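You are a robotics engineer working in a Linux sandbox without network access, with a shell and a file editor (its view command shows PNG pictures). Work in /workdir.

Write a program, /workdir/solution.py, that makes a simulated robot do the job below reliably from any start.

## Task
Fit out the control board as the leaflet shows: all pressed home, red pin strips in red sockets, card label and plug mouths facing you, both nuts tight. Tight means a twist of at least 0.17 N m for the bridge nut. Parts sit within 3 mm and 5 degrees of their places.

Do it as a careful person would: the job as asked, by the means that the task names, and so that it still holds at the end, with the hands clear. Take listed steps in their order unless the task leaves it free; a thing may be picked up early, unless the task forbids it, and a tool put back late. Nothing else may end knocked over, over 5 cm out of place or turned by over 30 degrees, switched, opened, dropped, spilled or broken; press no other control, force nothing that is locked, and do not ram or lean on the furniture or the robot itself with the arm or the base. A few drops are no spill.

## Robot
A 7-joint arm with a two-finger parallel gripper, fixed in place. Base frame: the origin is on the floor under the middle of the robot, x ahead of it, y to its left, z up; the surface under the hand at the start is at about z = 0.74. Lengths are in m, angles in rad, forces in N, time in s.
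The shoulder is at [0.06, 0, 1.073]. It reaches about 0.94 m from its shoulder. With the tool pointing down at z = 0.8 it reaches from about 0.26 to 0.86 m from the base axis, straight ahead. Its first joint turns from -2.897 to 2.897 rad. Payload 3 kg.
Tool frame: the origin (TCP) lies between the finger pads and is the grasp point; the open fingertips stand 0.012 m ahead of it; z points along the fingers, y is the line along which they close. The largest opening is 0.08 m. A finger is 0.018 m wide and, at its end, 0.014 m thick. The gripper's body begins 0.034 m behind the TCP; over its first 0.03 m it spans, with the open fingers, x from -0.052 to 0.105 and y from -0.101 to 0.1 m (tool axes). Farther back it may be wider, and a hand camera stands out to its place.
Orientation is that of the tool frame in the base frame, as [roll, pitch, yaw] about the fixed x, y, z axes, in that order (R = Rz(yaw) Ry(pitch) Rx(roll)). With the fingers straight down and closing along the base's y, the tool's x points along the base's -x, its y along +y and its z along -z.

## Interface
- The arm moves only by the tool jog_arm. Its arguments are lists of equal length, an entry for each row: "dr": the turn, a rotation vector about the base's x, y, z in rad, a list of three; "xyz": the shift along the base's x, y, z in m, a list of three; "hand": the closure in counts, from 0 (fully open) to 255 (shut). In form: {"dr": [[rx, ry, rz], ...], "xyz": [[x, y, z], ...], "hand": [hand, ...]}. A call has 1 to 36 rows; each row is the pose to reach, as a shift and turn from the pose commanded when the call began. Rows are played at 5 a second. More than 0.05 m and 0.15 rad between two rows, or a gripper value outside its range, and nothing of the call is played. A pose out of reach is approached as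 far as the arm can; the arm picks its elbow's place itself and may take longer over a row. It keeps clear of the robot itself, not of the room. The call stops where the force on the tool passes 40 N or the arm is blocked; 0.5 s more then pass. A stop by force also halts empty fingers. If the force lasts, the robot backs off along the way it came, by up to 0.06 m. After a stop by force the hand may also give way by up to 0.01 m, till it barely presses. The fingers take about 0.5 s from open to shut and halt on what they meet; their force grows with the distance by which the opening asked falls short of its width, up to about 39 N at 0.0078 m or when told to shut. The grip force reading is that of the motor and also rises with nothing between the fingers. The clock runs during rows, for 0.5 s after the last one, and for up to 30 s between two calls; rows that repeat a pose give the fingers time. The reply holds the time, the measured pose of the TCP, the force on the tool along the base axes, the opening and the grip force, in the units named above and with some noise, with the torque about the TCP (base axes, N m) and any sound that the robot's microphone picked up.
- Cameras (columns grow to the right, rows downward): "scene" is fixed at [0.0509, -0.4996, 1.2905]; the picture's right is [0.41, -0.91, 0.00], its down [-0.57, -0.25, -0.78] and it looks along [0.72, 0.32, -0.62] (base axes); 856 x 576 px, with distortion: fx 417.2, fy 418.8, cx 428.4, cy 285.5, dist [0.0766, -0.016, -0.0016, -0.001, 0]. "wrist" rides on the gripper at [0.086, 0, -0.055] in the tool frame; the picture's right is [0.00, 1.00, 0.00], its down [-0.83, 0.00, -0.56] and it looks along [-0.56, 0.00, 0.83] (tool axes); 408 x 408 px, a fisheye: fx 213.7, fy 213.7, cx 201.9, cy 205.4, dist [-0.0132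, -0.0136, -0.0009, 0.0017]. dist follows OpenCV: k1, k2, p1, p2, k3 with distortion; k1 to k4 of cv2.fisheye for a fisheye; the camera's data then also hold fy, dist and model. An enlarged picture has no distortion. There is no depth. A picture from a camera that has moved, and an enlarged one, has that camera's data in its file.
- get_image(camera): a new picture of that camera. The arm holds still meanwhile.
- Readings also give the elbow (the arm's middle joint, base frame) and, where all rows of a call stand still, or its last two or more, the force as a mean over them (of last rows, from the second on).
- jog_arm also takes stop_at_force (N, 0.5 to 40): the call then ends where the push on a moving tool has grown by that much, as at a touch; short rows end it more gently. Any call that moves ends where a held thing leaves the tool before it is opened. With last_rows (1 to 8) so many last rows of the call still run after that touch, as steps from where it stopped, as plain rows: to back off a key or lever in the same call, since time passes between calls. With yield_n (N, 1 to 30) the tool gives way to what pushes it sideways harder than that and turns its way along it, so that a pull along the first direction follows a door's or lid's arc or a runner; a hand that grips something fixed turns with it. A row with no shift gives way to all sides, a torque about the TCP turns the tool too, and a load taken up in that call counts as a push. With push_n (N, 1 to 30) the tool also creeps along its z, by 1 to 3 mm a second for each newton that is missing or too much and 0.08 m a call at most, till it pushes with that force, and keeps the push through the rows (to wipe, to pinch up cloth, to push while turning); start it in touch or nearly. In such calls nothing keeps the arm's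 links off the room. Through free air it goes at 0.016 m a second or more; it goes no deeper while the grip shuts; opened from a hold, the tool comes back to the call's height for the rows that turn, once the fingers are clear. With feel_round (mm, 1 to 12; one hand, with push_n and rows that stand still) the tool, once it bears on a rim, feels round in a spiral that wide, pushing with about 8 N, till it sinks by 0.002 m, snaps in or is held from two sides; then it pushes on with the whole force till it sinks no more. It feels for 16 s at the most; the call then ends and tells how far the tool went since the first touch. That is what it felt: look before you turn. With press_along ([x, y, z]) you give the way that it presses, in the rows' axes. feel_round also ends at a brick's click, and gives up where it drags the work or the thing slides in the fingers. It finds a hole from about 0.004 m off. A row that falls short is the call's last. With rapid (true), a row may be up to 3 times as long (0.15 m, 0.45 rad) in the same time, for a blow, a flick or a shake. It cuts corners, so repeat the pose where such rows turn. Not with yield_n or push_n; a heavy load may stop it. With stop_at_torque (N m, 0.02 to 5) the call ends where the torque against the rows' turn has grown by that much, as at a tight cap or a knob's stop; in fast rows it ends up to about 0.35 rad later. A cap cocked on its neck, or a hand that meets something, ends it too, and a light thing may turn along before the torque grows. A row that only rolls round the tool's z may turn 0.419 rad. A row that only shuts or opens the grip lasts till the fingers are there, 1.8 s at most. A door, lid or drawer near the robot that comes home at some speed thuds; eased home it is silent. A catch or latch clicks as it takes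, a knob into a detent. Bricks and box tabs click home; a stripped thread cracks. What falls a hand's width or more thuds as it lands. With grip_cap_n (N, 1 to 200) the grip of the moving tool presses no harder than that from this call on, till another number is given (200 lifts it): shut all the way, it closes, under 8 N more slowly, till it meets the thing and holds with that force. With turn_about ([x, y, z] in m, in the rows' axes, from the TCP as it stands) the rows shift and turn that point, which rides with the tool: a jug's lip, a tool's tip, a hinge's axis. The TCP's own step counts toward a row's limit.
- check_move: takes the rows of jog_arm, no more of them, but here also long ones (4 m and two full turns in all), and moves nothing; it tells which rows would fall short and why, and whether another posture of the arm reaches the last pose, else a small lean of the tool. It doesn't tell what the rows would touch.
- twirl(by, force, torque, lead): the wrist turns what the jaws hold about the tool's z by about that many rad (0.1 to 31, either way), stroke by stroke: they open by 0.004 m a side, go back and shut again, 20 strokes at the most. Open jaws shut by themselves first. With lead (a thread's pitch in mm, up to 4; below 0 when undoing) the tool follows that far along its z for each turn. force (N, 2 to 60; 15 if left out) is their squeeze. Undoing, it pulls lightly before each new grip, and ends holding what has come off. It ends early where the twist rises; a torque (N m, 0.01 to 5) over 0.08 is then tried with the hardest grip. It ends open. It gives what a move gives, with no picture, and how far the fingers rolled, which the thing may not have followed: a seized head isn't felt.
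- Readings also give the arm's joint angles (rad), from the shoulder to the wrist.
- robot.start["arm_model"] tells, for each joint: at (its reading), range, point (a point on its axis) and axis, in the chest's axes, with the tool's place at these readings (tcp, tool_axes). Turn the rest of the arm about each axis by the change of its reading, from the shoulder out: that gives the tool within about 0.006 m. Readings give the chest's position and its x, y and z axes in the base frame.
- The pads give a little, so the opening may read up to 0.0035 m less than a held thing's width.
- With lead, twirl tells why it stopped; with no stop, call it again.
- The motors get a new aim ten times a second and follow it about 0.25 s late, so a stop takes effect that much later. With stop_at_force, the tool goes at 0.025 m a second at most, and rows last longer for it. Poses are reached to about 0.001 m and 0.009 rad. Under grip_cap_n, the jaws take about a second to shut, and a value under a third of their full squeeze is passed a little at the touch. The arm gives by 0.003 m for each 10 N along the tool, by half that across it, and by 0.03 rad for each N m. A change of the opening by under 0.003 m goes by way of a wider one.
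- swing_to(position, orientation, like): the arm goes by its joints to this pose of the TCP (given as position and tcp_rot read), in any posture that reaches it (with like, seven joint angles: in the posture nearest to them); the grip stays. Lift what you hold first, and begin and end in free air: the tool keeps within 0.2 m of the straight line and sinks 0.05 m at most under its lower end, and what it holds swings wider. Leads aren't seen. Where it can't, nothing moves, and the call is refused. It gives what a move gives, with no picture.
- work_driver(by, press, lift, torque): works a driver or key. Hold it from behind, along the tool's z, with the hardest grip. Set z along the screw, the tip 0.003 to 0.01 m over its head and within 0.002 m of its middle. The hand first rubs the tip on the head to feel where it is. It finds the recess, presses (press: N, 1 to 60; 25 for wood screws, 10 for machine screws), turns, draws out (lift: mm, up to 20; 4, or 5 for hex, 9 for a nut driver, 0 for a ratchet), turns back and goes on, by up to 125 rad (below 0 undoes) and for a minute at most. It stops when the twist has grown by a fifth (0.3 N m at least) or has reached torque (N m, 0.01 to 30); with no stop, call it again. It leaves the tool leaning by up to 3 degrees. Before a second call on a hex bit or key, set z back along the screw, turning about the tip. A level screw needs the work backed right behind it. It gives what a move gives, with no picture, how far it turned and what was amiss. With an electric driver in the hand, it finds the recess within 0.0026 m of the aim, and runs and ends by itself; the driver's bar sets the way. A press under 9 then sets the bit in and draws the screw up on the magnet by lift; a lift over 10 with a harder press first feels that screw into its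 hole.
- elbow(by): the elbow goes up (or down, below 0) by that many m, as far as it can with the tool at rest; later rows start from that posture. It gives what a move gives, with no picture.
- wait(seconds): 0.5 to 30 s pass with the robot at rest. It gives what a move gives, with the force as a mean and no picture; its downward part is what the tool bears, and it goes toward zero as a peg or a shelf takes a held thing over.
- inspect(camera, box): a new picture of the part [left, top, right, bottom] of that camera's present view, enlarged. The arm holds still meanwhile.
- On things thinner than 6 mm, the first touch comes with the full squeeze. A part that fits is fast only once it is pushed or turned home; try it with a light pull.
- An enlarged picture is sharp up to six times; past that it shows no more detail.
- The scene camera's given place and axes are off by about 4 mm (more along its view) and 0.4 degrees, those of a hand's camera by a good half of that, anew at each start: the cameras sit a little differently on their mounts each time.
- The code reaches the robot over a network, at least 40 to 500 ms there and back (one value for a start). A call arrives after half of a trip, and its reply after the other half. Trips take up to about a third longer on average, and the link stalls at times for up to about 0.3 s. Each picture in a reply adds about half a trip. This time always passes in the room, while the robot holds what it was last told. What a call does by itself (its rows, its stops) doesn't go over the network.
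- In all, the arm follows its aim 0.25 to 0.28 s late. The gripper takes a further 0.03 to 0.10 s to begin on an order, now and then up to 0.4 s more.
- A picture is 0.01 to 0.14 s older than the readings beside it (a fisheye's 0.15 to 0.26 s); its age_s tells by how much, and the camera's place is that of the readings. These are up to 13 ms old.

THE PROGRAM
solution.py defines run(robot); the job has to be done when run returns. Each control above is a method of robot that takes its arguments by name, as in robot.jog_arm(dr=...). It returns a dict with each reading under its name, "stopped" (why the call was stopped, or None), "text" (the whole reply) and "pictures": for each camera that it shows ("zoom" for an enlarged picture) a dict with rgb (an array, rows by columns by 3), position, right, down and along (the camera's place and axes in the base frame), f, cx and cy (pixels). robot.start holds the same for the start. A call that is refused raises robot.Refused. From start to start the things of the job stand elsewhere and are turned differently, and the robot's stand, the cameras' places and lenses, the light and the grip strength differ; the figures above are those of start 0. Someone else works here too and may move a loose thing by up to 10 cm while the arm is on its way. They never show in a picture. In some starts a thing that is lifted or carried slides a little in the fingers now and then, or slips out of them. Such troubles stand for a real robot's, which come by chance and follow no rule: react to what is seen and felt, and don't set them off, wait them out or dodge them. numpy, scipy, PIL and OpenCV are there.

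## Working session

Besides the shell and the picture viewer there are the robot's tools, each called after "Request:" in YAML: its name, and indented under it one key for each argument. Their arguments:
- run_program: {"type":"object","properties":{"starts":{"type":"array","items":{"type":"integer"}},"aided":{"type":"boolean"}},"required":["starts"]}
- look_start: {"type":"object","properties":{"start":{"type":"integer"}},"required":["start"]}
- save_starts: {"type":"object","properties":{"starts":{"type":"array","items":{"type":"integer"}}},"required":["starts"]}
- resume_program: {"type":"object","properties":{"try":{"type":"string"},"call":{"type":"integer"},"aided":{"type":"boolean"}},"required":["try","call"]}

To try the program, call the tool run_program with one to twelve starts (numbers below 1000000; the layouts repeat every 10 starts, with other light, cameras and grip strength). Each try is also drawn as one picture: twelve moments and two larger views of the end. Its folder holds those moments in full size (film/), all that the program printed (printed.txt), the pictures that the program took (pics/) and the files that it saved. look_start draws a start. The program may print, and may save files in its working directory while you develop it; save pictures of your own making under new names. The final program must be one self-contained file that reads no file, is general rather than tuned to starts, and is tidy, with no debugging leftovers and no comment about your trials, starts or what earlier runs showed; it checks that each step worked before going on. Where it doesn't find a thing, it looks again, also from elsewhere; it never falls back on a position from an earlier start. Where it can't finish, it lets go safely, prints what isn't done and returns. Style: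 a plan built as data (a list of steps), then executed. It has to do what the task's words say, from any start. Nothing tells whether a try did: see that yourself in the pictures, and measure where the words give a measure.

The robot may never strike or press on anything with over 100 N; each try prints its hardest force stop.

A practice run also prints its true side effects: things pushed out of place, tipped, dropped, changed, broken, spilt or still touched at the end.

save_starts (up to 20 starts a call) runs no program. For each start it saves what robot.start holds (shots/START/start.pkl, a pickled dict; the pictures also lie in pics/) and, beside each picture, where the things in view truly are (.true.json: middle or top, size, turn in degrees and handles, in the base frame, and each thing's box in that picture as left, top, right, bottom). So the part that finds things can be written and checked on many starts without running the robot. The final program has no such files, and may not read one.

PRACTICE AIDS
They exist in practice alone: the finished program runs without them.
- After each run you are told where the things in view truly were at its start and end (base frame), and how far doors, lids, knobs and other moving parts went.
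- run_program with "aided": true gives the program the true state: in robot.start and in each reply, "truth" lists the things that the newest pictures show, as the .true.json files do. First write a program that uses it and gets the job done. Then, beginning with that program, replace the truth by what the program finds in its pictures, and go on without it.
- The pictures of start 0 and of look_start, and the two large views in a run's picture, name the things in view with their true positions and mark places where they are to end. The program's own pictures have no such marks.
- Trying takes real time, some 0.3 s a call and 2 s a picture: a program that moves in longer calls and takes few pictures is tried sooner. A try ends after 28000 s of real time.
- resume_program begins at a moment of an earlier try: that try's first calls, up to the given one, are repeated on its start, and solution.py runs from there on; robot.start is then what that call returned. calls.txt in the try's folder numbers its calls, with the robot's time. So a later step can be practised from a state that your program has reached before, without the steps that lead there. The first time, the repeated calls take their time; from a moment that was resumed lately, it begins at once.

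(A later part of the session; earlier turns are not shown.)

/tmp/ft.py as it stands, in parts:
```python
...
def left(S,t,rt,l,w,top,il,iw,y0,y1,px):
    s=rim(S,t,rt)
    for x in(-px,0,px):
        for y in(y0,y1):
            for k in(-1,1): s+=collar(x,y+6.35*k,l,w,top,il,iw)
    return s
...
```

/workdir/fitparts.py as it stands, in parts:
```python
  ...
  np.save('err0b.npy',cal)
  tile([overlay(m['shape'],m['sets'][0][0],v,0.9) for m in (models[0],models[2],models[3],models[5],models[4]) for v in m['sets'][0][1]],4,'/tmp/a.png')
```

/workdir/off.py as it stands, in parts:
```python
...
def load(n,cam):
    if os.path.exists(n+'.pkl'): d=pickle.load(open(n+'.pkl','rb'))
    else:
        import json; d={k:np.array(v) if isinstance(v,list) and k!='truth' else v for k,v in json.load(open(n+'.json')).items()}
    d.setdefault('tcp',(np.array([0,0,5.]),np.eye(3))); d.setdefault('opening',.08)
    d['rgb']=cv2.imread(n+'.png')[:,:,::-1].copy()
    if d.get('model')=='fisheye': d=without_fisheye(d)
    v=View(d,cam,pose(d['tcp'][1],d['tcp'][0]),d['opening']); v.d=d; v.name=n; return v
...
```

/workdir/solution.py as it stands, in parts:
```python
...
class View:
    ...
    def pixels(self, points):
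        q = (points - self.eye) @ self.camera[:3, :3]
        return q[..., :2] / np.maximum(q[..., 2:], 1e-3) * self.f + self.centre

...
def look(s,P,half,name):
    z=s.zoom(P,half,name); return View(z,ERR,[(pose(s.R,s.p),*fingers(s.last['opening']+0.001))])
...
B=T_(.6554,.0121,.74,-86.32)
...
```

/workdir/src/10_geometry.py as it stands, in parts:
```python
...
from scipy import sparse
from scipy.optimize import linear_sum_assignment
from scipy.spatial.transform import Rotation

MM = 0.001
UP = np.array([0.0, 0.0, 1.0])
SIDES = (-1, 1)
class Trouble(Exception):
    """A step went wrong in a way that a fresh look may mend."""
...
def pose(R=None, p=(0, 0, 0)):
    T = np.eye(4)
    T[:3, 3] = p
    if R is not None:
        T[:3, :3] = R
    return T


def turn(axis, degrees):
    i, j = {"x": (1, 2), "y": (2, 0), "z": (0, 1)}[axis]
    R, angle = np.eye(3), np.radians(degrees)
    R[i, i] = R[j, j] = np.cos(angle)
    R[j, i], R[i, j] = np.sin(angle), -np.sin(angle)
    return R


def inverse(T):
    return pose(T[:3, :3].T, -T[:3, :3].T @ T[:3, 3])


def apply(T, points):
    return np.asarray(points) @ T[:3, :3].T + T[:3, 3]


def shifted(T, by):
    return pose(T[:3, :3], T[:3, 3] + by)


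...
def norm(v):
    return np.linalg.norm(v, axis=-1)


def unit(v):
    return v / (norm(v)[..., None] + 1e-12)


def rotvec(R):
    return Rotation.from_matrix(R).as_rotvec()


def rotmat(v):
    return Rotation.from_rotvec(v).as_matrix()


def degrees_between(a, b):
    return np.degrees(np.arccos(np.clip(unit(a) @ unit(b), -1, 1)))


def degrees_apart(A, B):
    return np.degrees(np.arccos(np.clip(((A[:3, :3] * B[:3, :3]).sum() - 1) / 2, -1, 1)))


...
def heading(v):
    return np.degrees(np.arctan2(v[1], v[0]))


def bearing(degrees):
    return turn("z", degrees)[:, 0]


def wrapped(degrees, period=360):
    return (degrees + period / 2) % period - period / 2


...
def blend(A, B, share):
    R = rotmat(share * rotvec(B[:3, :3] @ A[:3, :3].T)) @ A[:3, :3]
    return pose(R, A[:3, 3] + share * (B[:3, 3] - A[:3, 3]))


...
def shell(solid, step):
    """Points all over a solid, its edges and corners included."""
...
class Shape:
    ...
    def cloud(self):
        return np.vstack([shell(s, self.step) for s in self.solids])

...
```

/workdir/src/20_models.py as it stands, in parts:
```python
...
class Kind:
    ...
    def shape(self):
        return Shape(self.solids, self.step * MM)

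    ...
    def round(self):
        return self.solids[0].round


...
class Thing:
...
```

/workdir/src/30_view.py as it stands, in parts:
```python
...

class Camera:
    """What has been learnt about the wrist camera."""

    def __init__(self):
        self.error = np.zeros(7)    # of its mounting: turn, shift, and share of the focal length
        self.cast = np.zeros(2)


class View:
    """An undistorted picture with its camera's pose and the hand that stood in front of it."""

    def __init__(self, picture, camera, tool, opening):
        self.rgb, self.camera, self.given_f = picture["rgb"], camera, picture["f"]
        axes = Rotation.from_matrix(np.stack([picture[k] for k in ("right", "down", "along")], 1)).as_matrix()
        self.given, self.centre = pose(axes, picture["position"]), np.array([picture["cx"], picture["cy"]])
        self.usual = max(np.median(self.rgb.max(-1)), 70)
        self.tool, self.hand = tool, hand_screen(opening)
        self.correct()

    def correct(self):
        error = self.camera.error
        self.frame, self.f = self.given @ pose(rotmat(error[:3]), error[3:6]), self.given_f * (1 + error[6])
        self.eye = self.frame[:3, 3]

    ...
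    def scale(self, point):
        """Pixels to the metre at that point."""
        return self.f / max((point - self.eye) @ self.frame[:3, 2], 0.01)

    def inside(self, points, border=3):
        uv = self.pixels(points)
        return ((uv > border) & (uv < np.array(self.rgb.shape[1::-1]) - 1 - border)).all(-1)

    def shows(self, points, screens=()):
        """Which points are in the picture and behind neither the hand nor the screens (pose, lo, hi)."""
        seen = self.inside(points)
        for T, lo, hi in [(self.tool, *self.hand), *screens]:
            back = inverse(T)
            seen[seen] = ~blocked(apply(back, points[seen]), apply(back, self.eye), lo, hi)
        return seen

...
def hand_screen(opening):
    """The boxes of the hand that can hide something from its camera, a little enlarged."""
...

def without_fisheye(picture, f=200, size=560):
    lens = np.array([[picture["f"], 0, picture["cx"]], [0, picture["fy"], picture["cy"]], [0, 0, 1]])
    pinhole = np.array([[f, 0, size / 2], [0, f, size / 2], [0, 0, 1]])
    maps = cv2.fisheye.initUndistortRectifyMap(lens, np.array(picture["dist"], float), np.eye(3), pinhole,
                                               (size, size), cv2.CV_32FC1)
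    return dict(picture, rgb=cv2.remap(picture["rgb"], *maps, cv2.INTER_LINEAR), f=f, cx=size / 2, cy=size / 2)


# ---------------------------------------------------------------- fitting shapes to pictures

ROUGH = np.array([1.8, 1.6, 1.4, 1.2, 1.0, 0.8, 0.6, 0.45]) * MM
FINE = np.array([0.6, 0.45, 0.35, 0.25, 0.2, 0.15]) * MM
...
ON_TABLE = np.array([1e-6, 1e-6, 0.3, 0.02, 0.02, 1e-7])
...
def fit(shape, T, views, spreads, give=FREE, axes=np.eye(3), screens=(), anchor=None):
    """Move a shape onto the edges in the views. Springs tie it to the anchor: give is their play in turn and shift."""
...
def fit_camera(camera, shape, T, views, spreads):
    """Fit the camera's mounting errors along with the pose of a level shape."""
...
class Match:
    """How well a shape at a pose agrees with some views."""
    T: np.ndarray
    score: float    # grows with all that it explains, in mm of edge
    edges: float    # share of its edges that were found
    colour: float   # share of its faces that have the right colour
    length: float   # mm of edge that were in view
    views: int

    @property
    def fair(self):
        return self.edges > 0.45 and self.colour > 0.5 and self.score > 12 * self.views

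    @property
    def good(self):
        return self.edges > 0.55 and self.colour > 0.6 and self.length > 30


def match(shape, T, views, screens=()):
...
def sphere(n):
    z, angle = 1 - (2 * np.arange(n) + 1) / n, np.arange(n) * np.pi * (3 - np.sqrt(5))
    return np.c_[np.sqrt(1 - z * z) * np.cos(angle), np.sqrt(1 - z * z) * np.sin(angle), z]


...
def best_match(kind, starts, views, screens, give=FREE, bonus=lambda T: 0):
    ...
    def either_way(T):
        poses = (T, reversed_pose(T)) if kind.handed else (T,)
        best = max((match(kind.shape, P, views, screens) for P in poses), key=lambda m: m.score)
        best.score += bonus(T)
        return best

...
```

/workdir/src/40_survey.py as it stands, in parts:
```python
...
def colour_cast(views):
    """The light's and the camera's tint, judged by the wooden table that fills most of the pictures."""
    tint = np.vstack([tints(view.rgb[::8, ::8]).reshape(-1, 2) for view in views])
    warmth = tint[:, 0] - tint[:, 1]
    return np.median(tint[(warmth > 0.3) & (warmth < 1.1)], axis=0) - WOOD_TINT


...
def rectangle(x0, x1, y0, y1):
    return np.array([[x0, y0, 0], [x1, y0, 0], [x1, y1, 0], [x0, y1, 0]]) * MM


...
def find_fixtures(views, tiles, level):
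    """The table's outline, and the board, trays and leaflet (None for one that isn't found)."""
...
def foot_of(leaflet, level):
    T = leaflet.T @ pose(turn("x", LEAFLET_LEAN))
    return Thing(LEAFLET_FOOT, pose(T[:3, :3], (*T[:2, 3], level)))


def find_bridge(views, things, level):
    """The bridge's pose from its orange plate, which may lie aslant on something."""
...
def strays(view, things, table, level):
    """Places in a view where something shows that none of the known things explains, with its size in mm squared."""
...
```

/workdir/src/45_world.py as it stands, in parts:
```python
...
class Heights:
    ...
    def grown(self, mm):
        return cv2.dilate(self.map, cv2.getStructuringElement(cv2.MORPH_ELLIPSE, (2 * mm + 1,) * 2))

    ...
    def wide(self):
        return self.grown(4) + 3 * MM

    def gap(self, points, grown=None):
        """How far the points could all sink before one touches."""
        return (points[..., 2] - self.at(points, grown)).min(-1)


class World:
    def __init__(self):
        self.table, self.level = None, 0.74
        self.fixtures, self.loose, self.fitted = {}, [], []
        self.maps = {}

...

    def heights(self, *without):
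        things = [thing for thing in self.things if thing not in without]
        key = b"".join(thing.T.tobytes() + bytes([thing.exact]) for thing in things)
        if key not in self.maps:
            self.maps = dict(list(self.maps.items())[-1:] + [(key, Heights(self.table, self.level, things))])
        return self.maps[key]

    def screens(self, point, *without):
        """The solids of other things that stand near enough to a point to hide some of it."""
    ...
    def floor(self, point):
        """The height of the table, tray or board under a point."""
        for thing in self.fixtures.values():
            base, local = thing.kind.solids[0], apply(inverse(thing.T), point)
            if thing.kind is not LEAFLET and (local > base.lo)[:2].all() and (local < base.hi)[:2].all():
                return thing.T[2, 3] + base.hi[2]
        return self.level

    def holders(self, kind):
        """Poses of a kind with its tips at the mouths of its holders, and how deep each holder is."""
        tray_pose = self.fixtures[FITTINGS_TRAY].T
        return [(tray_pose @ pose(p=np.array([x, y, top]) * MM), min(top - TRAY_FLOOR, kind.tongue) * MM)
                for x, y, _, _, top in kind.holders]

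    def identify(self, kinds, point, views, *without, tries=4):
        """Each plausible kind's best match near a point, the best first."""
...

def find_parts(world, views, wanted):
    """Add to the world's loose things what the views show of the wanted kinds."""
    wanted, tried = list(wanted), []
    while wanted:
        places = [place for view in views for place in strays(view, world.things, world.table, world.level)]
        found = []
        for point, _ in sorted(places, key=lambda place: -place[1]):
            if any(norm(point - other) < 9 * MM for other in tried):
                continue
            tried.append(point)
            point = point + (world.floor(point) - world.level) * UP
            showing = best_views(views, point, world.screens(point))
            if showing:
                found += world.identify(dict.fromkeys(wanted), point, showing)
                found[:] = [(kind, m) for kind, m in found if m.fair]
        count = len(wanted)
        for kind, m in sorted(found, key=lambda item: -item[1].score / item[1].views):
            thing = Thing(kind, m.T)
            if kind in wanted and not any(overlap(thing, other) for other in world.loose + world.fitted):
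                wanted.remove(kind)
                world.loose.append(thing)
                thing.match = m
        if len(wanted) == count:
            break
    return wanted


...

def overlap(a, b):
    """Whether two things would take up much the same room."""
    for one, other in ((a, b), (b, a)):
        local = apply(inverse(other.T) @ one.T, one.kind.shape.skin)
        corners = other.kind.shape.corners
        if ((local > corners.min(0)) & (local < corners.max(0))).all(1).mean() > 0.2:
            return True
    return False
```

```bash
cd /workdir && python - <<'E'
import re
def sub(f,a,b):
    s=open(f).read(); assert a in s,(f,a); open(f,'w').write(s.replace(a,b))
sub('src/10_geometry.py','return Rotation.from_matrix(R).as_rotvec()','return cv2.Rodrigues(np.ascontiguousarray(R, float))[0].ravel()')
sub('src/10_geometry.py','return Rotation.from_rotvec(v).as_matrix()','return cv2.Rodrigues(np.asarray(v, float))[0]')
sub('src/10_geometry.py','from scipy.optimize import linear_sum_assignment\n','')
sub('src/30_view.py','''class Camera:
    """What has been learnt about the wrist camera."""

    def __init__(self):
        self.error = np.zeros(7)    # of its mounting: turn, shift, and share of the focal length
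        self.cast = np.zeros(2)
''','''def camera_pose(picture):
    axes = np.stack([picture[k] for k in ("right", "down", "along")], 1)
    return pose(Rotation.from_matrix(axes).as_matrix(), picture["position"])


class Camera:
    """The wrist camera: what is given about it, and what has been learnt."""

    def __init__(self, picture, tool):
        self.mount, self.size = inverse(tool) @ camera_pose(picture), np.array(picture["rgb"].shape[1::-1])
        self.lens = np.array([[picture["f"], 0, picture["cx"]], [0, picture["fy"], picture["cy"]], [0, 0, 1]])
        self.dist = np.array(picture["dist"], float)
        self.error = np.zeros(7)    # of its mounting: turn, shift, and share of the focal length
        self.cast = np.zeros(2)

    def box(self, tool, point, radius):
        """The part of the fisheye picture that holds a ball."""
        local = apply(inverse(tool @ self.mount), point)
        centre = cv2.fisheye.distortPoints((local[:2] / local[2]).reshape(1, 1, 2), self.lens, self.dist).ravel()
        half = np.clip(self.lens[0, 0] * radius / norm(local), 30, 150)
        centre = np.clip(centre, half, self.size - half - 1)
        return [*(centre - half).tolist(), *(centre + half).tolist()]

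    def undistorted(self, picture, f=200, size=560):
        pinhole = np.array([[f, 0, size / 2], [0, f, size / 2], [0, 0, 1]])
        maps = cv2.fisheye.initUndistortRectifyMap(self.lens, self.dist, np.eye(3), pinhole, (size, size), cv2.CV_32FC1)
        return dict(picture, rgb=cv2.remap(picture["rgb"], *maps, cv2.INTER_LINEAR), f=f, cx=size / 2, cy=size / 2)
''')
sub('src/30_view.py','''    def __init__(self, picture, camera, tool, opening):
        self.rgb, self.camera, self.given_f = picture["rgb"], camera, picture["f"]
        axes = Rotation.from_matrix(np.stack([picture[k] for k in ("right", "down", "along")], 1)).as_matrix()
        self.given, self.centre = pose(axes, picture["position"]), np.array([picture["cx"], picture["cy"]])
        self.usual = max(np.median(self.rgb.max(-1)), 70)
        self.tool, self.hand = tool, hand_screen(opening)
''','''    def __init__(self, picture, camera, opening):
        self.rgb, self.camera, self.given_f = picture["rgb"], camera, picture["f"]
        self.given, self.centre = camera_pose(picture), np.array([picture["cx"], picture["cy"]])
        self.usual = max(np.median(self.rgb.max(-1)), 70)
        self.tool, self.hand = self.given @ inverse(camera.mount), hand_screen(opening)
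''')
s=open('src/30_view.py').read()
i=s.index('def without_fisheye'); j=s.index('# ---------------------------------------------------------------- fitting')
open('src/30_view.py','w').write(s[:i]+s[j:])
s=open('src/45_world.py').read()
i=s.index('def find_parts'); j=s.index('def overlap')
s=s[:i]+s[j:]
s=s.replace('''cv2.getStructuringElement(cv2.MORPH_ELLIPSE, (2 * mm + 1,) * 2))''','''np.ones((2 * mm + 1,) * 2, np.uint8))''')
s=s.replace('''        return self.grown(4) + 3 * MM
''','''        return self.grown(4) + 1.5 * MM

    @cached_property
    def far(self):
        return self.grown(16) + 12 * MM
''')
s=s.replace('''        self.table, self.level = None, 0.74''','''        self.table, self.level = rectangle(200, 1100, -750, 750)[:, :2], 0.74''')
open('src/45_world.py','w').write(s)
E
cat > src/50_arm.py <<'E'


# ---------------------------------------------------------------- the arm's reach and bulk

WIDEST = 0.08
FINGER_POINTS = np.vstack([shell(PAD, 2.5 * MM)] + [shell(solid, 4 * MM) for solid in FINGER[1:]])
BODY_POINTS = np.vstack([shell(solid, 8 * MM) for solid in HAND] + [shell(WRIST, 16 * MM)])
BALL = sphere(60)


def downward(yaw, pitch=0):
    """The tool pointing down with its camera looking toward yaw; pitch leans the hand that way and lifts the camera."""
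    return turn("z", yaw) @ turn("y", pitch) @ np.diag([-1.0, 1, -1])


def yaw_of(T):
    return heading(T[:3, 1]) - 90


def finger_points(*openings):
    return np.vstack([(FINGER_POINTS + [0, opening / 2, 0]) * [1, side, 1] for opening in openings for side in SIDES])


def hand_gap(T, heights, fingers):
    """How far the hand could sink before it touches something."""
    return min(heights.gap(apply(T, fingers), heights.near), heights.gap(apply(T, BODY_POINTS), heights.wide))


class Chain:
    """The arm's joints."""

    def __init__(self, start):
        model, chest = start["arm_model"], pose(np.array(start["chest axes"]).T, start["chest position"])
        self.zero, (self.lo, self.hi) = np.array(model["at"]), np.array(model["range"]).T + [[0.1], [-0.1]]
        self.lo[3] = 0.7    # keeps the elbow from stretching
        self.points, self.axes = apply(chest, model["point"]), unit(np.array(model["axis"]) @ chest[:3, :3].T)
        self.tool = chest @ pose(Rotation.from_matrix(np.array(model["tool_axes"]).T).as_matrix(), model["tcp"])

    def forward(self, q):
        """The tool's pose, and each joint's point and axis."""
        R, shift, (points, axes) = np.eye(3), np.zeros(3), np.empty((2, 7, 3))
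        for k in range(7):
            points[k], axes[k] = R @ self.points[k] + shift, R @ self.axes[k]
            R = R @ rotmat(self.axes[k] * (q[k] - self.zero[k]))
            shift = points[k] - R @ self.points[k]
        return pose(R, shift) @ self.tool, points, axes

    def solve(self, goal, q):
        """Joint angles near q for a pose, with the elbow as upright as may be, and the error that is left."""
        weight = np.array([1, 1, 1, 0.25, 0.25, 0.25])
        for k in range(40):
            T, points, axes = self.forward(q)
            error = np.r_[goal[:3, 3] - T[:3, 3], rotvec(goal[:3, :3] @ T[:3, :3].T)] * weight
            J = np.c_[np.cross(axes, T[:3, 3] - points), axes].T * weight[:, None]
            pull, free = -q * [0, 0, 0.7, 0, 0.05, 0, 0] * (k < 20), np.ones(7)
            for _ in range(3):
                part = J * free
                step = pull * free + part.T @ np.linalg.solve(part @ part.T + 1e-4 * np.eye(6), error - part @ pull)
                stuck = ((q <= self.lo) & (step < 0)) | ((q >= self.hi) & (step > 0))
                if not stuck.any():
                    break
                free[stuck] = 0
            q = np.clip(q + step * min(1, 0.4 / (np.abs(step).max() + 1e-9)), self.lo, self.hi)
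            if np.abs(step).max() < 2e-3:
                break
        return q, norm(error)

    def posture(self, goal):
        """Easy joint angles for a pose, or None."""
        azimuth = np.radians(heading(goal[:3, 3] - self.points[0]))
        middle = (self.lo[6] + self.hi[6]) / 2
        roll = middle + wrapped(azimuth - np.radians(yaw_of(goal)) - middle, 2 * np.pi)
        for other in (0, np.sign(middle - roll) * 2 * np.pi * (abs(roll - middle) > 2.2))[:1 + (abs(roll - middle) > 2.2)]:
            q, error = self.solve(goal, np.clip([azimuth, 0.4, 0, 2, 0, 0.8, roll + other], self.lo, self.hi))
            if error < MM and abs(q[2]) < 0.5 and self.lo[6] + 0.1 < q[6] < self.hi[6] - 0.1:
                return q
        return None

    def bulk(self, q):
        """Points on the forearm and the wrist."""
        _, points, axes = self.forward(q)
        middles = [*np.linspace(points[3], points[4], 6), *(points[5] + 0.065 * side * axes[5] for side in SIDES)]
        return (np.array(middles)[:, None] + 0.06 * BALL).reshape(-1, 3)

    def reaches(self, goal, heights):
        q = self.posture(goal)
        return q is not None and heights.gap(self.bulk(q), heights.wide) > 0


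# ---------------------------------------------------------------- driving the arm

ROW_SHIFT, ROW_TURN, SWING_HEIGHT = 0.04, 7, 0.16


def straight(A, B, step=ROW_SHIFT):
    count = int(max(norm(B[:3, 3] - A[:3, 3]) / step, degrees_apart(A, B) / ROW_TURN)) + 1
    return [blend(A, B, k / count) for k in range(1, count + 1)]


class Arm:
    def __init__(self, robot, world):
        self.robot, self.world, self.reading = robot, world, robot.start
        self.chain, self.camera = Chain(robot.start), Camera(robot.start["pictures"]["wrist"], self.T)
        self.asked = self.opening   # the opening that the hand is told to keep
        self.load = None            # the thing in the hand, with its pose in the tool's frame

    @property
    def T(self):
        return pose(Rotation.from_euler("xyz", self.reading["tcp_rot"]).as_matrix(), self.reading["position"])

    @property
    def q(self):
        return np.array(self.reading["joint angles"])

    @property
    def opening(self):
        return self.reading["opening"]

    def jog(self, rows, **options):
        """Play poses as rows, in as many calls as that takes; says why it was stopped, if it was."""
        while rows:
            T = self.T
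            count = next((k for k, row in enumerate(rows) if k == 36 or degrees_apart(row, T) > 140), len(rows))
            if degrees_apart(rows[0], T) > 8.5 or norm(rows[0][:3, 3] - T[:3, 3]) > 0.049:
                return "the arm fell short"
            self.reading = self.robot.jog_arm(
                xyz=[(row[:3, 3] - T[:3, 3]).tolist() for row in rows[:count]],
                dr=[rotvec(row[:3, :3] @ T[:3, :3].T).tolist() for row in rows[:count]],
                hand=[int(round(255 * np.clip(1 - self.asked / WIDEST, 0, 1)))] * count, **options)
            rows = [] if self.reading["stopped"] else rows[count:]
        return self.reading["stopped"]

    def play(self, rows, **options):
        stopped = self.jog(rows, **options)
        if stopped:
            raise Trouble(stopped)

    def rest(self, rows=2, **options):
        self.play([self.T] * rows, **options)

    def line(self, goal, step=ROW_SHIFT, **options):
        self.play(straight(self.T, goal, step) + [goal], **options)

    def rise(self, height, step=ROW_SHIFT):
        self.line(shifted(self.T, height * UP), step)

    def settle(self, goal):
        """Take out what the last move left undone."""
        for _ in range(3):
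            if norm(goal[:3, 3] - self.T[:3, 3]) > 0.35 * MM or degrees_apart(goal, self.T) > 0.4:
                self.play(straight(self.T, goal, 5 * MM) + [goal] * 2)
        if norm(goal[:3, 3] - self.T[:3, 3]) > 3 * MM:
            raise Trouble("the arm fell short")

    def open_to(self, opening):
        self.asked = opening
        self.rest(5)

    def push(self, force, rows, **options):
        """Bear down with a force while giving way sideways; says whether something snapped in."""
        self.rest(rows, push_n=force, yield_n=1, press_along=[0, 0, -1], **options)
        return any(sound in str(self.reading.get("heard")) for sound in ("snap", "click"))

    def swing(self, goal, q):
        angles = Rotation.from_matrix(goal[:3, :3]).as_euler("xyz")
        try:
            self.reading = self.robot.swing_to(position=goal[:3, 3].tolist(), orientation=angles.tolist(), like=q.tolist())
        except self.robot.Refused:
            return
        if self.reading["stopped"]:
            raise Trouble(self.reading["stopped"])

    def outline(self):
        """Points on the hand and on what it holds."""
        points = [finger_points(self.opening, max(self.asked, self.opening))[::5], BODY_POINTS]
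        if self.load:
            points.append(apply(self.load.T, self.load.kind.shape.cloud[::3]))
        return np.vstack(points)

    def ways(self, goal):
        """Ways to a pose, the lowest first: rows up and across, the joint angles there, and rows in and down."""
        start, base, level = self.T, self.chain.points[0], self.world.level
        short = norm((goal - start)[:2, 3]) < 0.2 and degrees_apart(start, goal) < 20 and abs(self.q[2]) < 0.4
        for height, radius in itertools.product((0.05, 0.09, 0.13)[:3 * short] + (0.17, 0.22, 0.29, 0.36), (1, 0.6, 0.45)):
            z = max(level + height, min(start[2, 3], goal[2, 3]))
            ups = [shifted(T, max(z - T[2, 3], 0) * UP) for T in (start, goal)]
            outs = [(T[:3, 3] - base) * [1, 1, 0] for T in ups]
            a, b = [shifted(T, -unit(out) * max(norm(out) - radius, 0)) for T, out in zip(ups, outs)]
            qa, qb = self.chain.solve(a, self.q)[0], self.chain.posture(b)
            if qb is None:
                continue
            turns = [self.chain.forward(qa + share * (qb - qa))[0] for share in np.linspace(0, 1, 9)]
            count = int(max(norm((b - a)[:3, 3]) / ROW_SHIFT, 8 * max(map(degrees_apart, turns, turns[1:])) / ROW_TURN)) + 1
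            across = [pose(self.chain.forward(qa + k / count * (qb - qa))[0][:3, :3], a[:3, 3] + k / count * (b - a)[:3, 3])
                      for k in range(1, count)]
            out = straight(start, ups[0]) + [ups[0]] + straight(ups[0], a) + across + [b]
            yield out, qb, straight(b, ups[1]) + [ups[1]] + straight(ups[1], goal), out[len(straight(start, ups[0])):] + straight(b, ups[1])

    def travel(self, goal):
        """Go to a pose by the lowest way that keeps well clear of everything."""
        heights, points = self.world.heights(), self.outline()
        way = next((way for grown in (heights.far, heights.wide) for way in self.ways(goal)
                    if all(heights.gap(apply(T, points), grown) > 5 * MM for T in way[3])), None)
        if way is None:
            raise Trouble("no clear way for the arm")
        out, q, down, _ = way
        stopped = self.jog(out)
        if stopped and "short" not in stopped:
            raise Trouble(stopped)
        if np.abs(self.q - q).max() > 0.35 and out[-1][2, 3] > self.world.level + SWING_HEIGHT:
            sweep = [self.chain.forward(self.q + share * (q - self.q))[0] for share in np.linspace(0, 1, 12)]
            if all(heights.gap(apply(T, points), heights.far) > 0.035 for T in sweep):
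                self.swing(out[-1], q)
        if norm((self.T - out[-1])[:3, 3]) > 0.01 or degrees_apart(self.T, out[-1]) > 2:
            raise Trouble("the arm fell short")
        self.play([row for row in down if norm((row - out[-1])[:3, 3]) > MM] + [goal] * 2)

    def wide_view(self):
        picture = self.robot.get_image(camera="wrist")["pictures"]["wrist"]
        return View(self.camera.undistorted(picture), self.camera, self.opening)

    def close_view(self, point, radius=32 * MM):
        reply = self.robot.inspect(camera="wrist", box=self.camera.box(self.T, point, radius))
        return View(reply["pictures"]["zoom"], self.camera, self.opening)
E
cat > src/55_look.py <<'E'


# ---------------------------------------------------------------- looking round

KIT = [BLUE_DRIVER] * 4 + [GOLD_DRIVER] * 2 + FUSES + [PLUG] * 3 + [STICK, CARD, RADIO, RELAY, NUT, NUT]
SURVEY_HEIGHT, TILE = 0.36, 0.23


@dataclass(eq=False)
class Place:
    """A point that is to be seen closely from several sides."""
    point: np.ndarray
    views: list = field(default_factory=list)
    wanted: int = 2
    radius: float = 32 * MM


class Lookout:
    """Keeps the world in step with what the wrist camera shows."""

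    def __init__(self, arm):
        self.arm, self.world, self.camera = arm, arm.world, arm.camera
        self.surveys = 0

    def missing(self):
        kinds = KIT + [BRIDGE]
        for thing in self.world.loose + self.world.fitted:
            kinds.remove(thing.kind)
        return kinds

    def aimed(self, R, point, azimuth, slant, distance):
        """The tool's pose for a line of sight that falls on a point, slanting from the vertical toward an azimuth."""
        sight = np.sin(np.radians(slant)) * bearing(azimuth) - np.cos(np.radians(slant)) * UP
        return pose(R, point - distance * sight - R @ self.camera.mount[:3, 3])

    def roomy(self, T):
        heights = self.world.heights()
        return heights.gap(apply(T, self.arm.outline()), heights.far) > 10 * MM and self.arm.chain.reaches(T, heights)

    def sweep(self):
        """Wide views and enlarged tiles of the whole table, each time from somewhat elsewhere."""
        offset = np.array([(0, 0), (0.07, 0.07), (0.03, -0.07)][self.surveys % 3])
        self.surveys += 1
        wide, tiles, side = [], [], np.sign(self.arm.T[1, 3] + 1e-9)
        for x, rows, way in ((0.40, (0.39, 0.62), side), (0.62, (0.85,), -side)):
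            for y in way * TILE * np.array([2, 0, -2]):
                self.arm.travel(pose(downward(0), (*(offset + (x, 0.9 * y)), self.world.level + SURVEY_HEIGHT)))
                wide.append(self.arm.wide_view())
                tiles += [self.arm.close_view(np.array([row, y + k * TILE / 2, self.world.level]), 0.56 * TILE)
                          for row in rows for k in SIDES]
        return wide, tiles

    def calibrate(self):
        """Learn the camera's mounting errors and the table's level from views of the board from all round."""
        board, views = self.world.fixtures[BOARD], []
        for yaw, pitch, distance in ((0, 25, 0.16), (0, -10, 0.28), (90, 5, 0.2), (170, 30, 0.25), (-90, 5, 0.2), (0, 10, 0.2)):
            stops = (self.aimed(downward(yaw, pitch), board.T[:3, 3], yaw, 34 - pitch, distance + more) for more in (0, 0.05, 0.1))
            stop = next(filter(self.roomy, stops), None)
            if stop is not None:
                self.arm.travel(stop)
                views += [self.arm.close_view(apply(board.T, [0.06 * k, 0, 0.015]), 0.05) for k in SIDES]
        for spreads in (2 * ROUGH, 1.4 * ROUGH, ROUGH, FINE):
            board.T = fit_camera(self.camera, BOARD.shape, board.T, views, spreads)
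        board.exact = match(BOARD.shape, board.T, views).edges > 0.7
        if not board.exact:
            raise Trouble("the camera's views of the board don't agree")
        self.world.level = board.T[2, 3]

    def refit_fixtures(self, wide, tiles):
        """Find the board, trays and leaflet, or follow them where they are still about in place."""
        world = self.world
        lost = [kind for kind in (BOARD, DRIVER_TRAY, FITTINGS_TRAY, LEAFLET) if kind not in world.fixtures]
        for kind in (BOARD, DRIVER_TRAY, FITTINGS_TRAY):
            if kind not in lost and match(kind.shape, fit(kind.shape, world.fixtures[kind].T, tiles, ROUGH, ON_TABLE), tiles).edges < 0.3:
                lost.append(kind)
        if lost:
            world.table, found = find_fixtures(wide, tiles, world.level)
            for kind in lost:
                if found[kind] is None:
                    raise Trouble(f"the {kind.name} isn't in sight")
                world.place(kind, found[kind].T)
            world.place(LEAFLET_FOOT, foot_of(world.fixtures[LEAFLET], world.level).T)
        if not world.fixtures[BOARD].exact:
            self.calibrate()
            for view in wide + tiles:
                view.correct()
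        for kind in (DRIVER_TRAY, FITTINGS_TRAY, LEAFLET):
            T = world.fixtures[kind].T
            T = shifted(T, (world.level + 7 * MM * (kind is LEAFLET) - T[2, 3]) * UP)
            world.place(kind, fit(kind.shape, T, tiles, ROUGH, ON_TABLE), exact=kind is not LEAFLET)

    def survey(self):
        """Look over the whole table and bring the list of loose things up to date."""
        world = self.world
        self.arm.open_to(WIDEST)
        wide, tiles = self.sweep()
        if not world.fixtures:
            self.camera.cast = colour_cast(tiles)
        self.refit_fixtures(wide, tiles)
        world.loose = [thing for thing in world.loose if self.still_there(thing, tiles)]
        if BRIDGE in self.missing():
            found = find_bridge(tiles, world.things, world.level)
            if found:
                world.loose.append(Thing(BRIDGE, found.T))
        tried = []
        while set(self.missing()) - {BRIDGE}:
            points = [point for view in tiles for point, _ in strays(view, world.things, world.table, world.level)]
            points += [apply(T, kind.shape.middle - depth * UP) for kind in (CARD, STICK) if kind in self.missing()
                       for T, depth in world.holders(kind)]
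            places = []
            for point in points[::-1]:
                if all(norm((point - other)[:2]) > 12 * MM for other in tried):
                    tried.append(point)
                    places.append(Place(np.r_[point[:2], max(point[2], world.floor(point) + 9 * MM)]))
            if not places:
                break
            self.take_stock(places)
            tiles += [view for place in places for view in place.views]

    def still_there(self, thing, tiles):
        showing = [view for view in tiles if view.inside(thing.middle)]
        matches = [match(thing.kind.shape, thing.T, [view], self.world.screens(thing.middle, thing)) for view in showing]
        return any(m.edges > 0.3 and m.colour > 0.5 for m in matches)

    def serves(self, T, place, heights):
        """Whether the camera would see a place well from there, and from a new side."""
        eye = T @ self.camera.mount
        sight = place.point - eye[:3, 3]
        if not (0.15 < norm(sight) < 0.3 and 20 < degrees_between(sight, -UP) < 50):
            return False
        if degrees_between(sight, eye[:3, 2]) > 38 or (sight @ T[:3, 2]) < -sight @ T[:3, 0]:
            return False
        if any(degrees_between(sight, place.point - view.eye) < 36 for view in place.views):
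            return False
        return heights.gap(place.point - np.outer(np.arange(12, 150, 3) * MM, unit(sight))) > 4 * MM

    def look_at(self, places, *without):
        """Give each place its close views, sharing the stops."""
        heights = self.world.heights(*without)
        while True:
            places = [place for place in places if len(place.views) < place.wanted]
            if not places:
                return
            here = self.arm.T
            first = min(places, key=lambda place: norm(place.point - here[:3, 3]))
            stops = []
            for yaw in (yaw_of(here), 0, 60, -60, 120, -120, 180):
                for aside, slant in itertools.product((-60, -35, 0, 35, 60), (28, 40)):
                    T = self.aimed(downward(yaw), first.point, yaw + aside, slant, 0.215)
                    if self.serves(T, first, heights):
                        served = [place for place in places if self.serves(T, place, heights)]
                        effort = 3 * norm((T - here)[:3, 3]) + degrees_apart(T, here) / 45 + abs(wrapped(yaw)) / 200
                        stops.append((effort - len(served) - slant / 40, T, served))
            stop = next((stop for stop in sorted(stops, key=lambda stop: stop[0]) if self.roomy(stop[1])), None)
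            if stop is None:
                first.wanted = len(first.views)
                continue
            self.arm.travel(stop[1])
            for place in stop[2]:
                place.views.append(self.arm.close_view(place.point, place.radius))

    def take_stock(self, places):
        """Look closely at places and add what lies there to the loose things; doubtful ones get more views."""
        world, found = self.world, []
        for _ in range(3):
            self.look_at(places)
            doubtful = []
            for place in (place for place in places if len(place.views) > 1):
                matches = world.identify(set(self.missing()) - {BRIDGE}, place.point, place.views)
                if not matches or not matches[0][1].fair:
                    continue
                kind, best = matches[0]
                if best.good:
                    found.append((best, Thing(kind, best.T, True, place.views)))
                else:
                    place.point, place.wanted = apply(best.T, kind.shape.middle), len(place.views) + 1
                    doubtful.append(place)
            places = doubtful
        for _, thing in sorted(found, key=lambda item: -item[0].score / item[0].views):
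            if thing.kind in self.missing() and not any(overlap(thing, other) for other in world.loose + world.fitted):
                world.loose.append(thing)
E
python - <<'E'
def sub(f,a,b):
    s=open(f).read(); assert a in s,(f,a); open(f,'w').write(s.replace(a,b))
sub('/workdir/src/45_world.py','''    def heights(self, *without):''','''    def place(self, kind, T, exact=False):
        """Note where a fixture stands; what has been fitted goes with the board."""
        if kind is BOARD:
            for thing in self.fitted:
                thing.T = T @ inverse(self.fixtures[BOARD].T) @ thing.T
        self.fixtures[kind] = Thing(kind, T, exact)

    def heights(self, *without):''')
sub('/workdir/src/30_view.py','''    views: int

''','''    views: int
    lead: float = np.inf    # of its score over that of the pose turned back to front

''')
sub('/workdir/src/30_view.py','''self.edges > 0.55 and self.colour > 0.6 and self.length > 30''','''self.edges > 0.6 and self.colour > 0.6 and self.length > 30 and self.lead > 20''')
sub('/workdir/src/30_view.py','''        best = max((match(kind.shape, P, views, screens) for P in poses), key=lambda m: m.score)
''','''        best, *others = sorted((match(kind.shape, P, views, screens) for P in poses), key=lambda m: -m.score)
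        best.lead = best.score - others[0].score if others else np.inf
''')
E
cat > dev.py <<'E'


# ================================================================ development aids (never in the final file)
import pickle, time, traceback
LOG, NAMED = [], {}
for _k in KIT + [BRIDGE, BOARD, DRIVER_TRAY, FITTINGS_TRAY, LEAFLET, LEAFLET_FOOT]: NAMED[_k.name] = _k
DEV = dict(arm=None, n=0, file=None)
def log(*a):
    if DEV['file'] is None: DEV['file'] = open('log.txt', 'w')
    arm = DEV['arm']
    print('%6.1f %5.1f p%d' % (arm.reading['clock'] if arm else 0, time.process_time(), DEV['n']), *a, file=DEV['file'], flush=True)
def fmt(T):
    if T is None: return 'None'
    e = Rotation.from_matrix(T[:3, :3]).as_euler('xyz', degrees=True)
    return '(%.1f %.1f %.1f|%.1f %.1f %.1f)' % (*(T[:3, 3] * 1000 - [0, 0, 740]), *e)
def fmtm(m): return 's%.0f e%.2f c%.2f l%.0f d%.0f' % (m.score, m.edges, m.colour, m.length, m.lead)
def after(cls, name):
    def deco(f):
        old = getattr(cls, name)
        def new(self, *a, **k):
            try: r = old(self, *a, **k)
            except Trouble as t:
                log('TROUBLE in', name, str(t)[:150]); raise
            f(self, r, *a, **k); return r
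        setattr(cls, name, new)
    return deco
@after(Arm, '__init__')
def _(self, r, *a): DEV['arm'] = self
@after(View, '__init__')
def _(self, r, picture, camera, opening):
    if DEV['arm'] is None or DEV.get('offline'): return
    DEV['n'] += 1; self.n = DEV['n']
    d = {k: v for k, v in picture.items() if k != 'rgb'}; d['opening'] = opening
    d['png'] = cv2.imencode('.png', np.ascontiguousarray(picture['rgb']))[1]
    with open('views.pkl', 'ab') as f: pickle.dump(d, f)
def snapshot(world, tag):
    arm = DEV['arm']; c = arm.camera
    def T(t): return (t.kind.name, t.T, t.exact, [v.n for v in t.views])
    d = dict(tag=tag, clock=arm.reading['clock'], table=world.table, level=world.level, fixtures=[T(t) for t in world.fixtures.values()],
             loose=[T(t) for t in world.loose], fitted=[T(t) for t in world.fitted], camera=dict(vars(c)), reading={k: v for k, v in arm.reading.items() if k not in ('pictures',)},
             start={k: v for k, v in arm.robot.start.items() if k != 'pictures'})
    with open('worlds.pkl', 'ab') as f: pickle.dump(d, f)
@after(World, 'identify')
def _(self, r, kinds, point, views, *a, **k):
    log('identify', np.round(point * 1000 - [0, 0, 740]), [v.n for v in views], *['%s %s %s;' % (kd.name, fmtm(m), fmt(m.T) if i == 0 else '') for i, (kd, m) in enumerate(r[:2])])
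@after(Lookout, 'calibrate')
def _(self, r): log('calibrated', np.round(self.camera.error * 1000, 1), fmt(self.world.fixtures[BOARD].T))
@after(Lookout, 'sweep')
def _(self, r): log('swept', r[0][0].n)
@after(Lookout, 'survey')
def _(self, r): log('surveyed; missing', [k.name for k in self.missing()]); snapshot(self.world, 'survey')
@after(Arm, 'swing')
def _(self, r, goal, q): log('swing', np.round(self.q - q, 2))
@after(Arm, 'travel')
def _(self, r, goal):
    q = self.chain.posture(goal); e = norm((self.T - goal)[:3, 3])
    if q is None or np.abs(self.q - q).max() > 0.4 or e > 2 * MM: log('travel', fmt(goal), 'err %.1f' % (e * 1000), None if q is None else np.round(self.q - q, 2))
E
cat > t_survey.py <<'E'
def run(robot):
    arm = Arm(robot, World()); look = Lookout(arm)
    try: look.survey()
    except Exception: traceback.print_exc(); snapshot(arm.world, 'crash')
    print(round(arm.reading['clock']), round(time.process_time()), DEV['n'], [k.name for k in look.missing()])
E
cat src/[0-9]*.py dev.py t_survey.py > solution.py && python -c "import solution" && echo ok
```

```text
ok
```

Request:
run_program:
  starts: [0]

```text
start 0: the program ran to its end; ended at 105 s after 65 calls; force stops 0; side effects: none; picture: runs/017_start0/film.png
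truly, at the start (base frame, m): control board middle [0.656, 0.012, 0.77], turned -86.0 degrees; fan bridge middle [0.581, 0.283, 0.761], turned -90.0 degrees; blue stepper driver middle [0.41, 0.199, 0.751], turned -41.0 degrees; blue stepper driver middle [0.881, 0.336, 0.751], turned 78.0 degrees; blue stepper driver middle [0.473, 0.019, 0.751], turned 152.0 degrees; blue stepper driver middle [0.634, 0.207, 0.755], turned 162.0 degrees; gold stepper driver middle [0.433, 0.237, 0.751], turned 89.0 degrees; gold stepper driver middle [0.865, 0.287, 0.751], turned -120.0 degrees; red fuse middle [0.48, -0.031, 0.742], turned 152.0 degrees; blue fuse middle [0.734, -0.468, 0.742], turned -102.0 degrees; yellow fuse middle [0.723, -0.147, 0.742], turned 52.0 degrees; terminal plug middle [0.549, -0.486, 0.751], turned 134.0 degrees; terminal plug middle [0.851, -0.255, 0.751], turned 130.0 degrees; terminal plug middle [0.556, -0.205, 0.755], turned 89.0 degrees; plug-in relay middle [0.441, -0.206, 0.755], turned 69.0 degrees; radio module middle [0.523, 0.099, 0.748], turned -159.0 degrees
truly, at the end (base frame, m): control board middle [0.656, 0.012, 0.77], turned -86.0 degrees; fan bridge middle [0.581, 0.283, 0.761], turned -90.0 degrees; blue stepper driver middle [0.41, 0.199, 0.751], turned -41.0 degrees; blue stepper driver middle [0.881, 0.336, 0.751], turned 78.0 degrees; blue stepper driver middle [0.473, 0.019, 0.751], turned 152.0 degrees; blue stepper driver middle [0.634, 0.207, 0.755], turned 162.0 degrees; gold stepper driver middle [0.433, 0.237, 0.751], turned 89.0 degrees; gold stepper driver middle [0.865, 0.287, 0.751], turned -120.0 degrees; red fuse middle [0.48, -0.031, 0.742], turned 152.0 degrees; blue fuse middle [0.734, -0.468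, 0.742], turned -102.0 degrees; yellow fuse middle [0.723, -0.147, 0.742], turned 52.0 degrees; terminal plug middle [0.549, -0.486, 0.751], turned 134.0 degrees; terminal plug middle [0.851, -0.255, 0.751], turned 130.0 degrees; terminal plug middle [0.556, -0.205, 0.755], turned 89.0 degrees; plug-in relay middle [0.441, -0.206, 0.755], turned 69.0 degrees; radio module middle [0.523, 0.099, 0.748], turned -159.0 degrees
Traceback (most recent call last):
  File "solution.py", line 1644, in run
    try: look.survey()
         ~~~~~~~~~~~^^
  File "solution.py", line 1605, in new
    try: r = old(self, *a, **k)
             ~~~^^^^^^^^^^^^^^^
  File "solution.py", line 1520, in survey
    self.take_stock(places)
    ~~~~~~~~~~~~~~~^^^^^^^^
  File "solution.py", line 1569, in take_stock
    self.look_at(places)
    ~~~~~~~~~~~~^^^^^^^^
  File "solution.py", line 1542, in look_at
    heights = self.world.heights(*without)
  File "solution.py", line 1113, in heights
    key = b"".join(thing.T.tobytes() + bytes([thing.exact]) for thing in things)
  File "solution.py", line 1113, in <genexpr>
    key = b"".join(thing.T.tobytes() + bytes([thing.exact]) for thing in things)
                                       ~~~~~^^^^^^^^^^^^^^^
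TypeError: 'numpy.bool' object cannot be interpreted as an integer
104 26 36 ['blue driver', 'blue driver', 'blue driver', 'blue driver', 'gold driver', 'gold driver', 'red fuse', 'blue fuse', 'yellow fuse', 'plug', 'plug', 'plug', 'memory stick', 'memory card', 'radio module', 'relay', 'nut', 'nut']
```

```bash
cd /workdir && cat runs/017_start0/log.txt; ls runs/017_start0; sed -i 's/bytes(\[thing.exact\])/bytes(int(thing.exact))/' src/45_world.py
cat > off.py <<'E'
"""offline helpers on the real modules"""
import glob,pickle,time,sys,os
for f in sorted(glob.glob('/workdir/src/[0-9]*.py'))+['/workdir/dev.py']: exec(compile(open(f).read(),f,'exec'))
DEV['offline']=True; DEV['file']=sys.stdout
def pickles(f):
    out=[]
    with open(f,'rb') as h:
        while True:
            try: out.append(pickle.load(h))
            except EOFError: return out
class Run:
    def __init__(s,d,which=-1):
        s.dir=d if os.path.isdir(d) else glob.glob(f'/workdir/runs/{d}*')[0]
        s.raw=pickles(s.dir+'/views.pkl'); s.snaps=pickles(s.dir+'/worlds.pkl'); s.cache={}; s.use(which)
    def use(s,which):
        w=s.snaps[which]; s.snap=w; s.cam=Camera.__new__(Camera); vars(s.cam).update(w['camera']); s.chain=Chain(w['start'])
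        W=s.world=World(); W.table,W.level=w['table'],w['level']
        mk=lambda t: Thing(NAMED[t[0]],t[1],t[2],[s.view(n) for n in t[3]])
        W.fixtures={NAMED[t[0]]:mk(t) for t in w['fixtures']}; W.loose=[mk(t) for t in w['loose']]; W.fitted=[mk(t) for t in w['fitted']]
        return W
    def view(s,n):
        if n not in s.cache:
            d=dict(s.raw[n-1]); d['rgb']=cv2.imdecode(d['png'],1); v=s.cache[n]=View(d,s.cam,d['opening']); v.n=n
        return s.cache[n]
def draw(v,items=(),k=1.0,g=0.7,crop=None,size=200):
    im=(255*(v.rgb/255.)**g).astype(np.uint8); o=np.zeros(2)
    if crop is not None:
        c=v.pixels(crop[0]); h=crop[1]*v.scale(crop[0]); k=size/(2*h); o=c-h
        im=cv2.warpAffine(im,np.array([[k,0,-k*o[0]],[0,k,-k*o[1]]]),(size,size),flags=cv2.INTER_CUBIC)
    else: im=cv2.warpAffine(im,np.array([[k,0,0],[0,k,0]],float),(int(im.shape[1]*k),int(im.shape[0]*k)),flags=cv2.INTER_CUBIC)
    for sh,T in items:
        for u in outline(sh,T,v)[1]: cv2.circle(im,tuple(np.round((u-o)*k*16).astype(int)),9,(255,0,255),-1,cv2.LINE_AA,4)
    return im[::-1,::-1].copy()
def label(im,t):
    for i,l in enumerate(str(t).split('\n')): cv2.putText(im,l,(2,11+12*i),0,.38,(0,0,0),3); cv2.putText(im,l,(2,11+12*i),0,.38,(255,255,0),1)
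    return im
def tile(ims,cols,name='/tmp/a.png'):
    ims=list(ims)
    while len(ims)%cols: ims.append(ims[0]*0)
    cv2.imwrite(name,np.vstack([np.hstack(ims[i:i+cols]) for i in range(0,len(ims),cols)])[:,:,::-1])
E
cat > mk.sh <<'E'
#!/bin/bash
cd /workdir && cat src/[0-9]*.py dev.py "$@" > solution.py && python -c "import solution" && echo built
E
chmod +x mk.sh; ./mk.sh t_survey.py
```

```text
  21.3   1.5 p10 swing [ 0.08  0.   -0.08 -0.   -0.    0.    0.  ]
  42.5   2.1 p21 swing [-0.01 -0.    0.01 -0.   -0.01  0.    0.  ]
  43.7   2.3 p24 swept 1
  83.3  17.0 p30 travel (627.7 17.2 158.4|180.0 -30.0 -10.0) err 0.5 [-0.38 -0.02  0.3  -0.1  -0.67  0.09  0.55]
  95.5  17.1 p32 swing [ 0.01  0.   -0.01 -0.    0.   -0.   -0.  ]
 103.7  21.2 p36 calibrated [ 0.8  0.8 -1.8 -0.1  0.3  1.2 -0.2] (655.4 12.2 0.1|-0.0 0.0 -86.2)
calls.txt
film
film.png
log.txt
pics
printed.txt
solution.py
views.pkl
worlds.pkl
built
```

Request:
run_program:
  starts: [0]

```text
start 0: the program ran to its end; ended at 276 s after 172 calls; force stops 0; side effects: none; picture: runs/018_start0/film.png
truly, at the start (base frame, m): control board middle [0.656, 0.012, 0.77], turned -86.0 degrees; fan bridge middle [0.581, 0.283, 0.761], turned -90.0 degrees; blue stepper driver middle [0.41, 0.199, 0.751], turned -41.0 degrees; blue stepper driver middle [0.881, 0.336, 0.751], turned 78.0 degrees; blue stepper driver middle [0.473, 0.019, 0.751], turned 152.0 degrees; blue stepper driver middle [0.634, 0.207, 0.755], turned 162.0 degrees; gold stepper driver middle [0.433, 0.237, 0.751], turned 89.0 degrees; gold stepper driver middle [0.865, 0.287, 0.751], turned -120.0 degrees; red fuse middle [0.48, -0.031, 0.742], turned 152.0 degrees; blue fuse middle [0.734, -0.468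, 0.742], turned -102.0 degrees; yellow fuse middle [0.723, -0.147, 0.742], turned 52.0 degrees; terminal plug middle [0.549, -0.486, 0.751], turned 134.0 degrees; terminal plug middle [0.851, -0.255, 0.751], turned 130.0 degrees; terminal plug middle [0.556, -0.205, 0.755], turned 89.0 degrees; plug-in relay middle [0.441, -0.206, 0.755], turned 69.0 degrees; radio module middle [0.523, 0.099, 0.748], turned -159.0 degrees
truly, at the end (base frame, m): control board middle [0.656, 0.012, 0.77], turned -86.0 degrees; fan bridge middle [0.581, 0.283, 0.761], turned -90.0 degrees; blue stepper driver middle [0.41, 0.199, 0.751], turned -41.0 degrees; blue stepper driver middle [0.473, 0.019, 0.751], turned 152.0 degrees; blue stepper driver middle [0.634, 0.207, 0.755], turned 162.0 degrees; gold stepper driver middle [0.433, 0.237, 0.751], turned 89.0 degrees; red fuse middle [0.48, -0.031, 0.742], turned 152.0 degrees; blue fuse middle [0.734, -0.468, 0.742], turned -102.0 degrees; yellow fuse middle [0.723, -0.147, 0.742], turned 52.0 degrees; terminal plug middle [0.549, -0.486, 0.751], turned 134.0 degrees; terminal plug middle [0.851, -0.255, 0.751], turned 130.0 degrees; terminal plug middle [0.556, -0.205, 0.755], turned 89.0 degrees; plug-in relay middle [0.441, -0.206, 0.755], turned 69.0 degrees; radio module middle [0.523, 0.099, 0.748], turned -159.0 degrees; memory card middle [0.582, -0.317, 0.76], turned -90.0 degrees; memory stick middle [0.581, -0.375, 0.764], turned -90.0 degrees
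274 96 98 ['blue driver']
```

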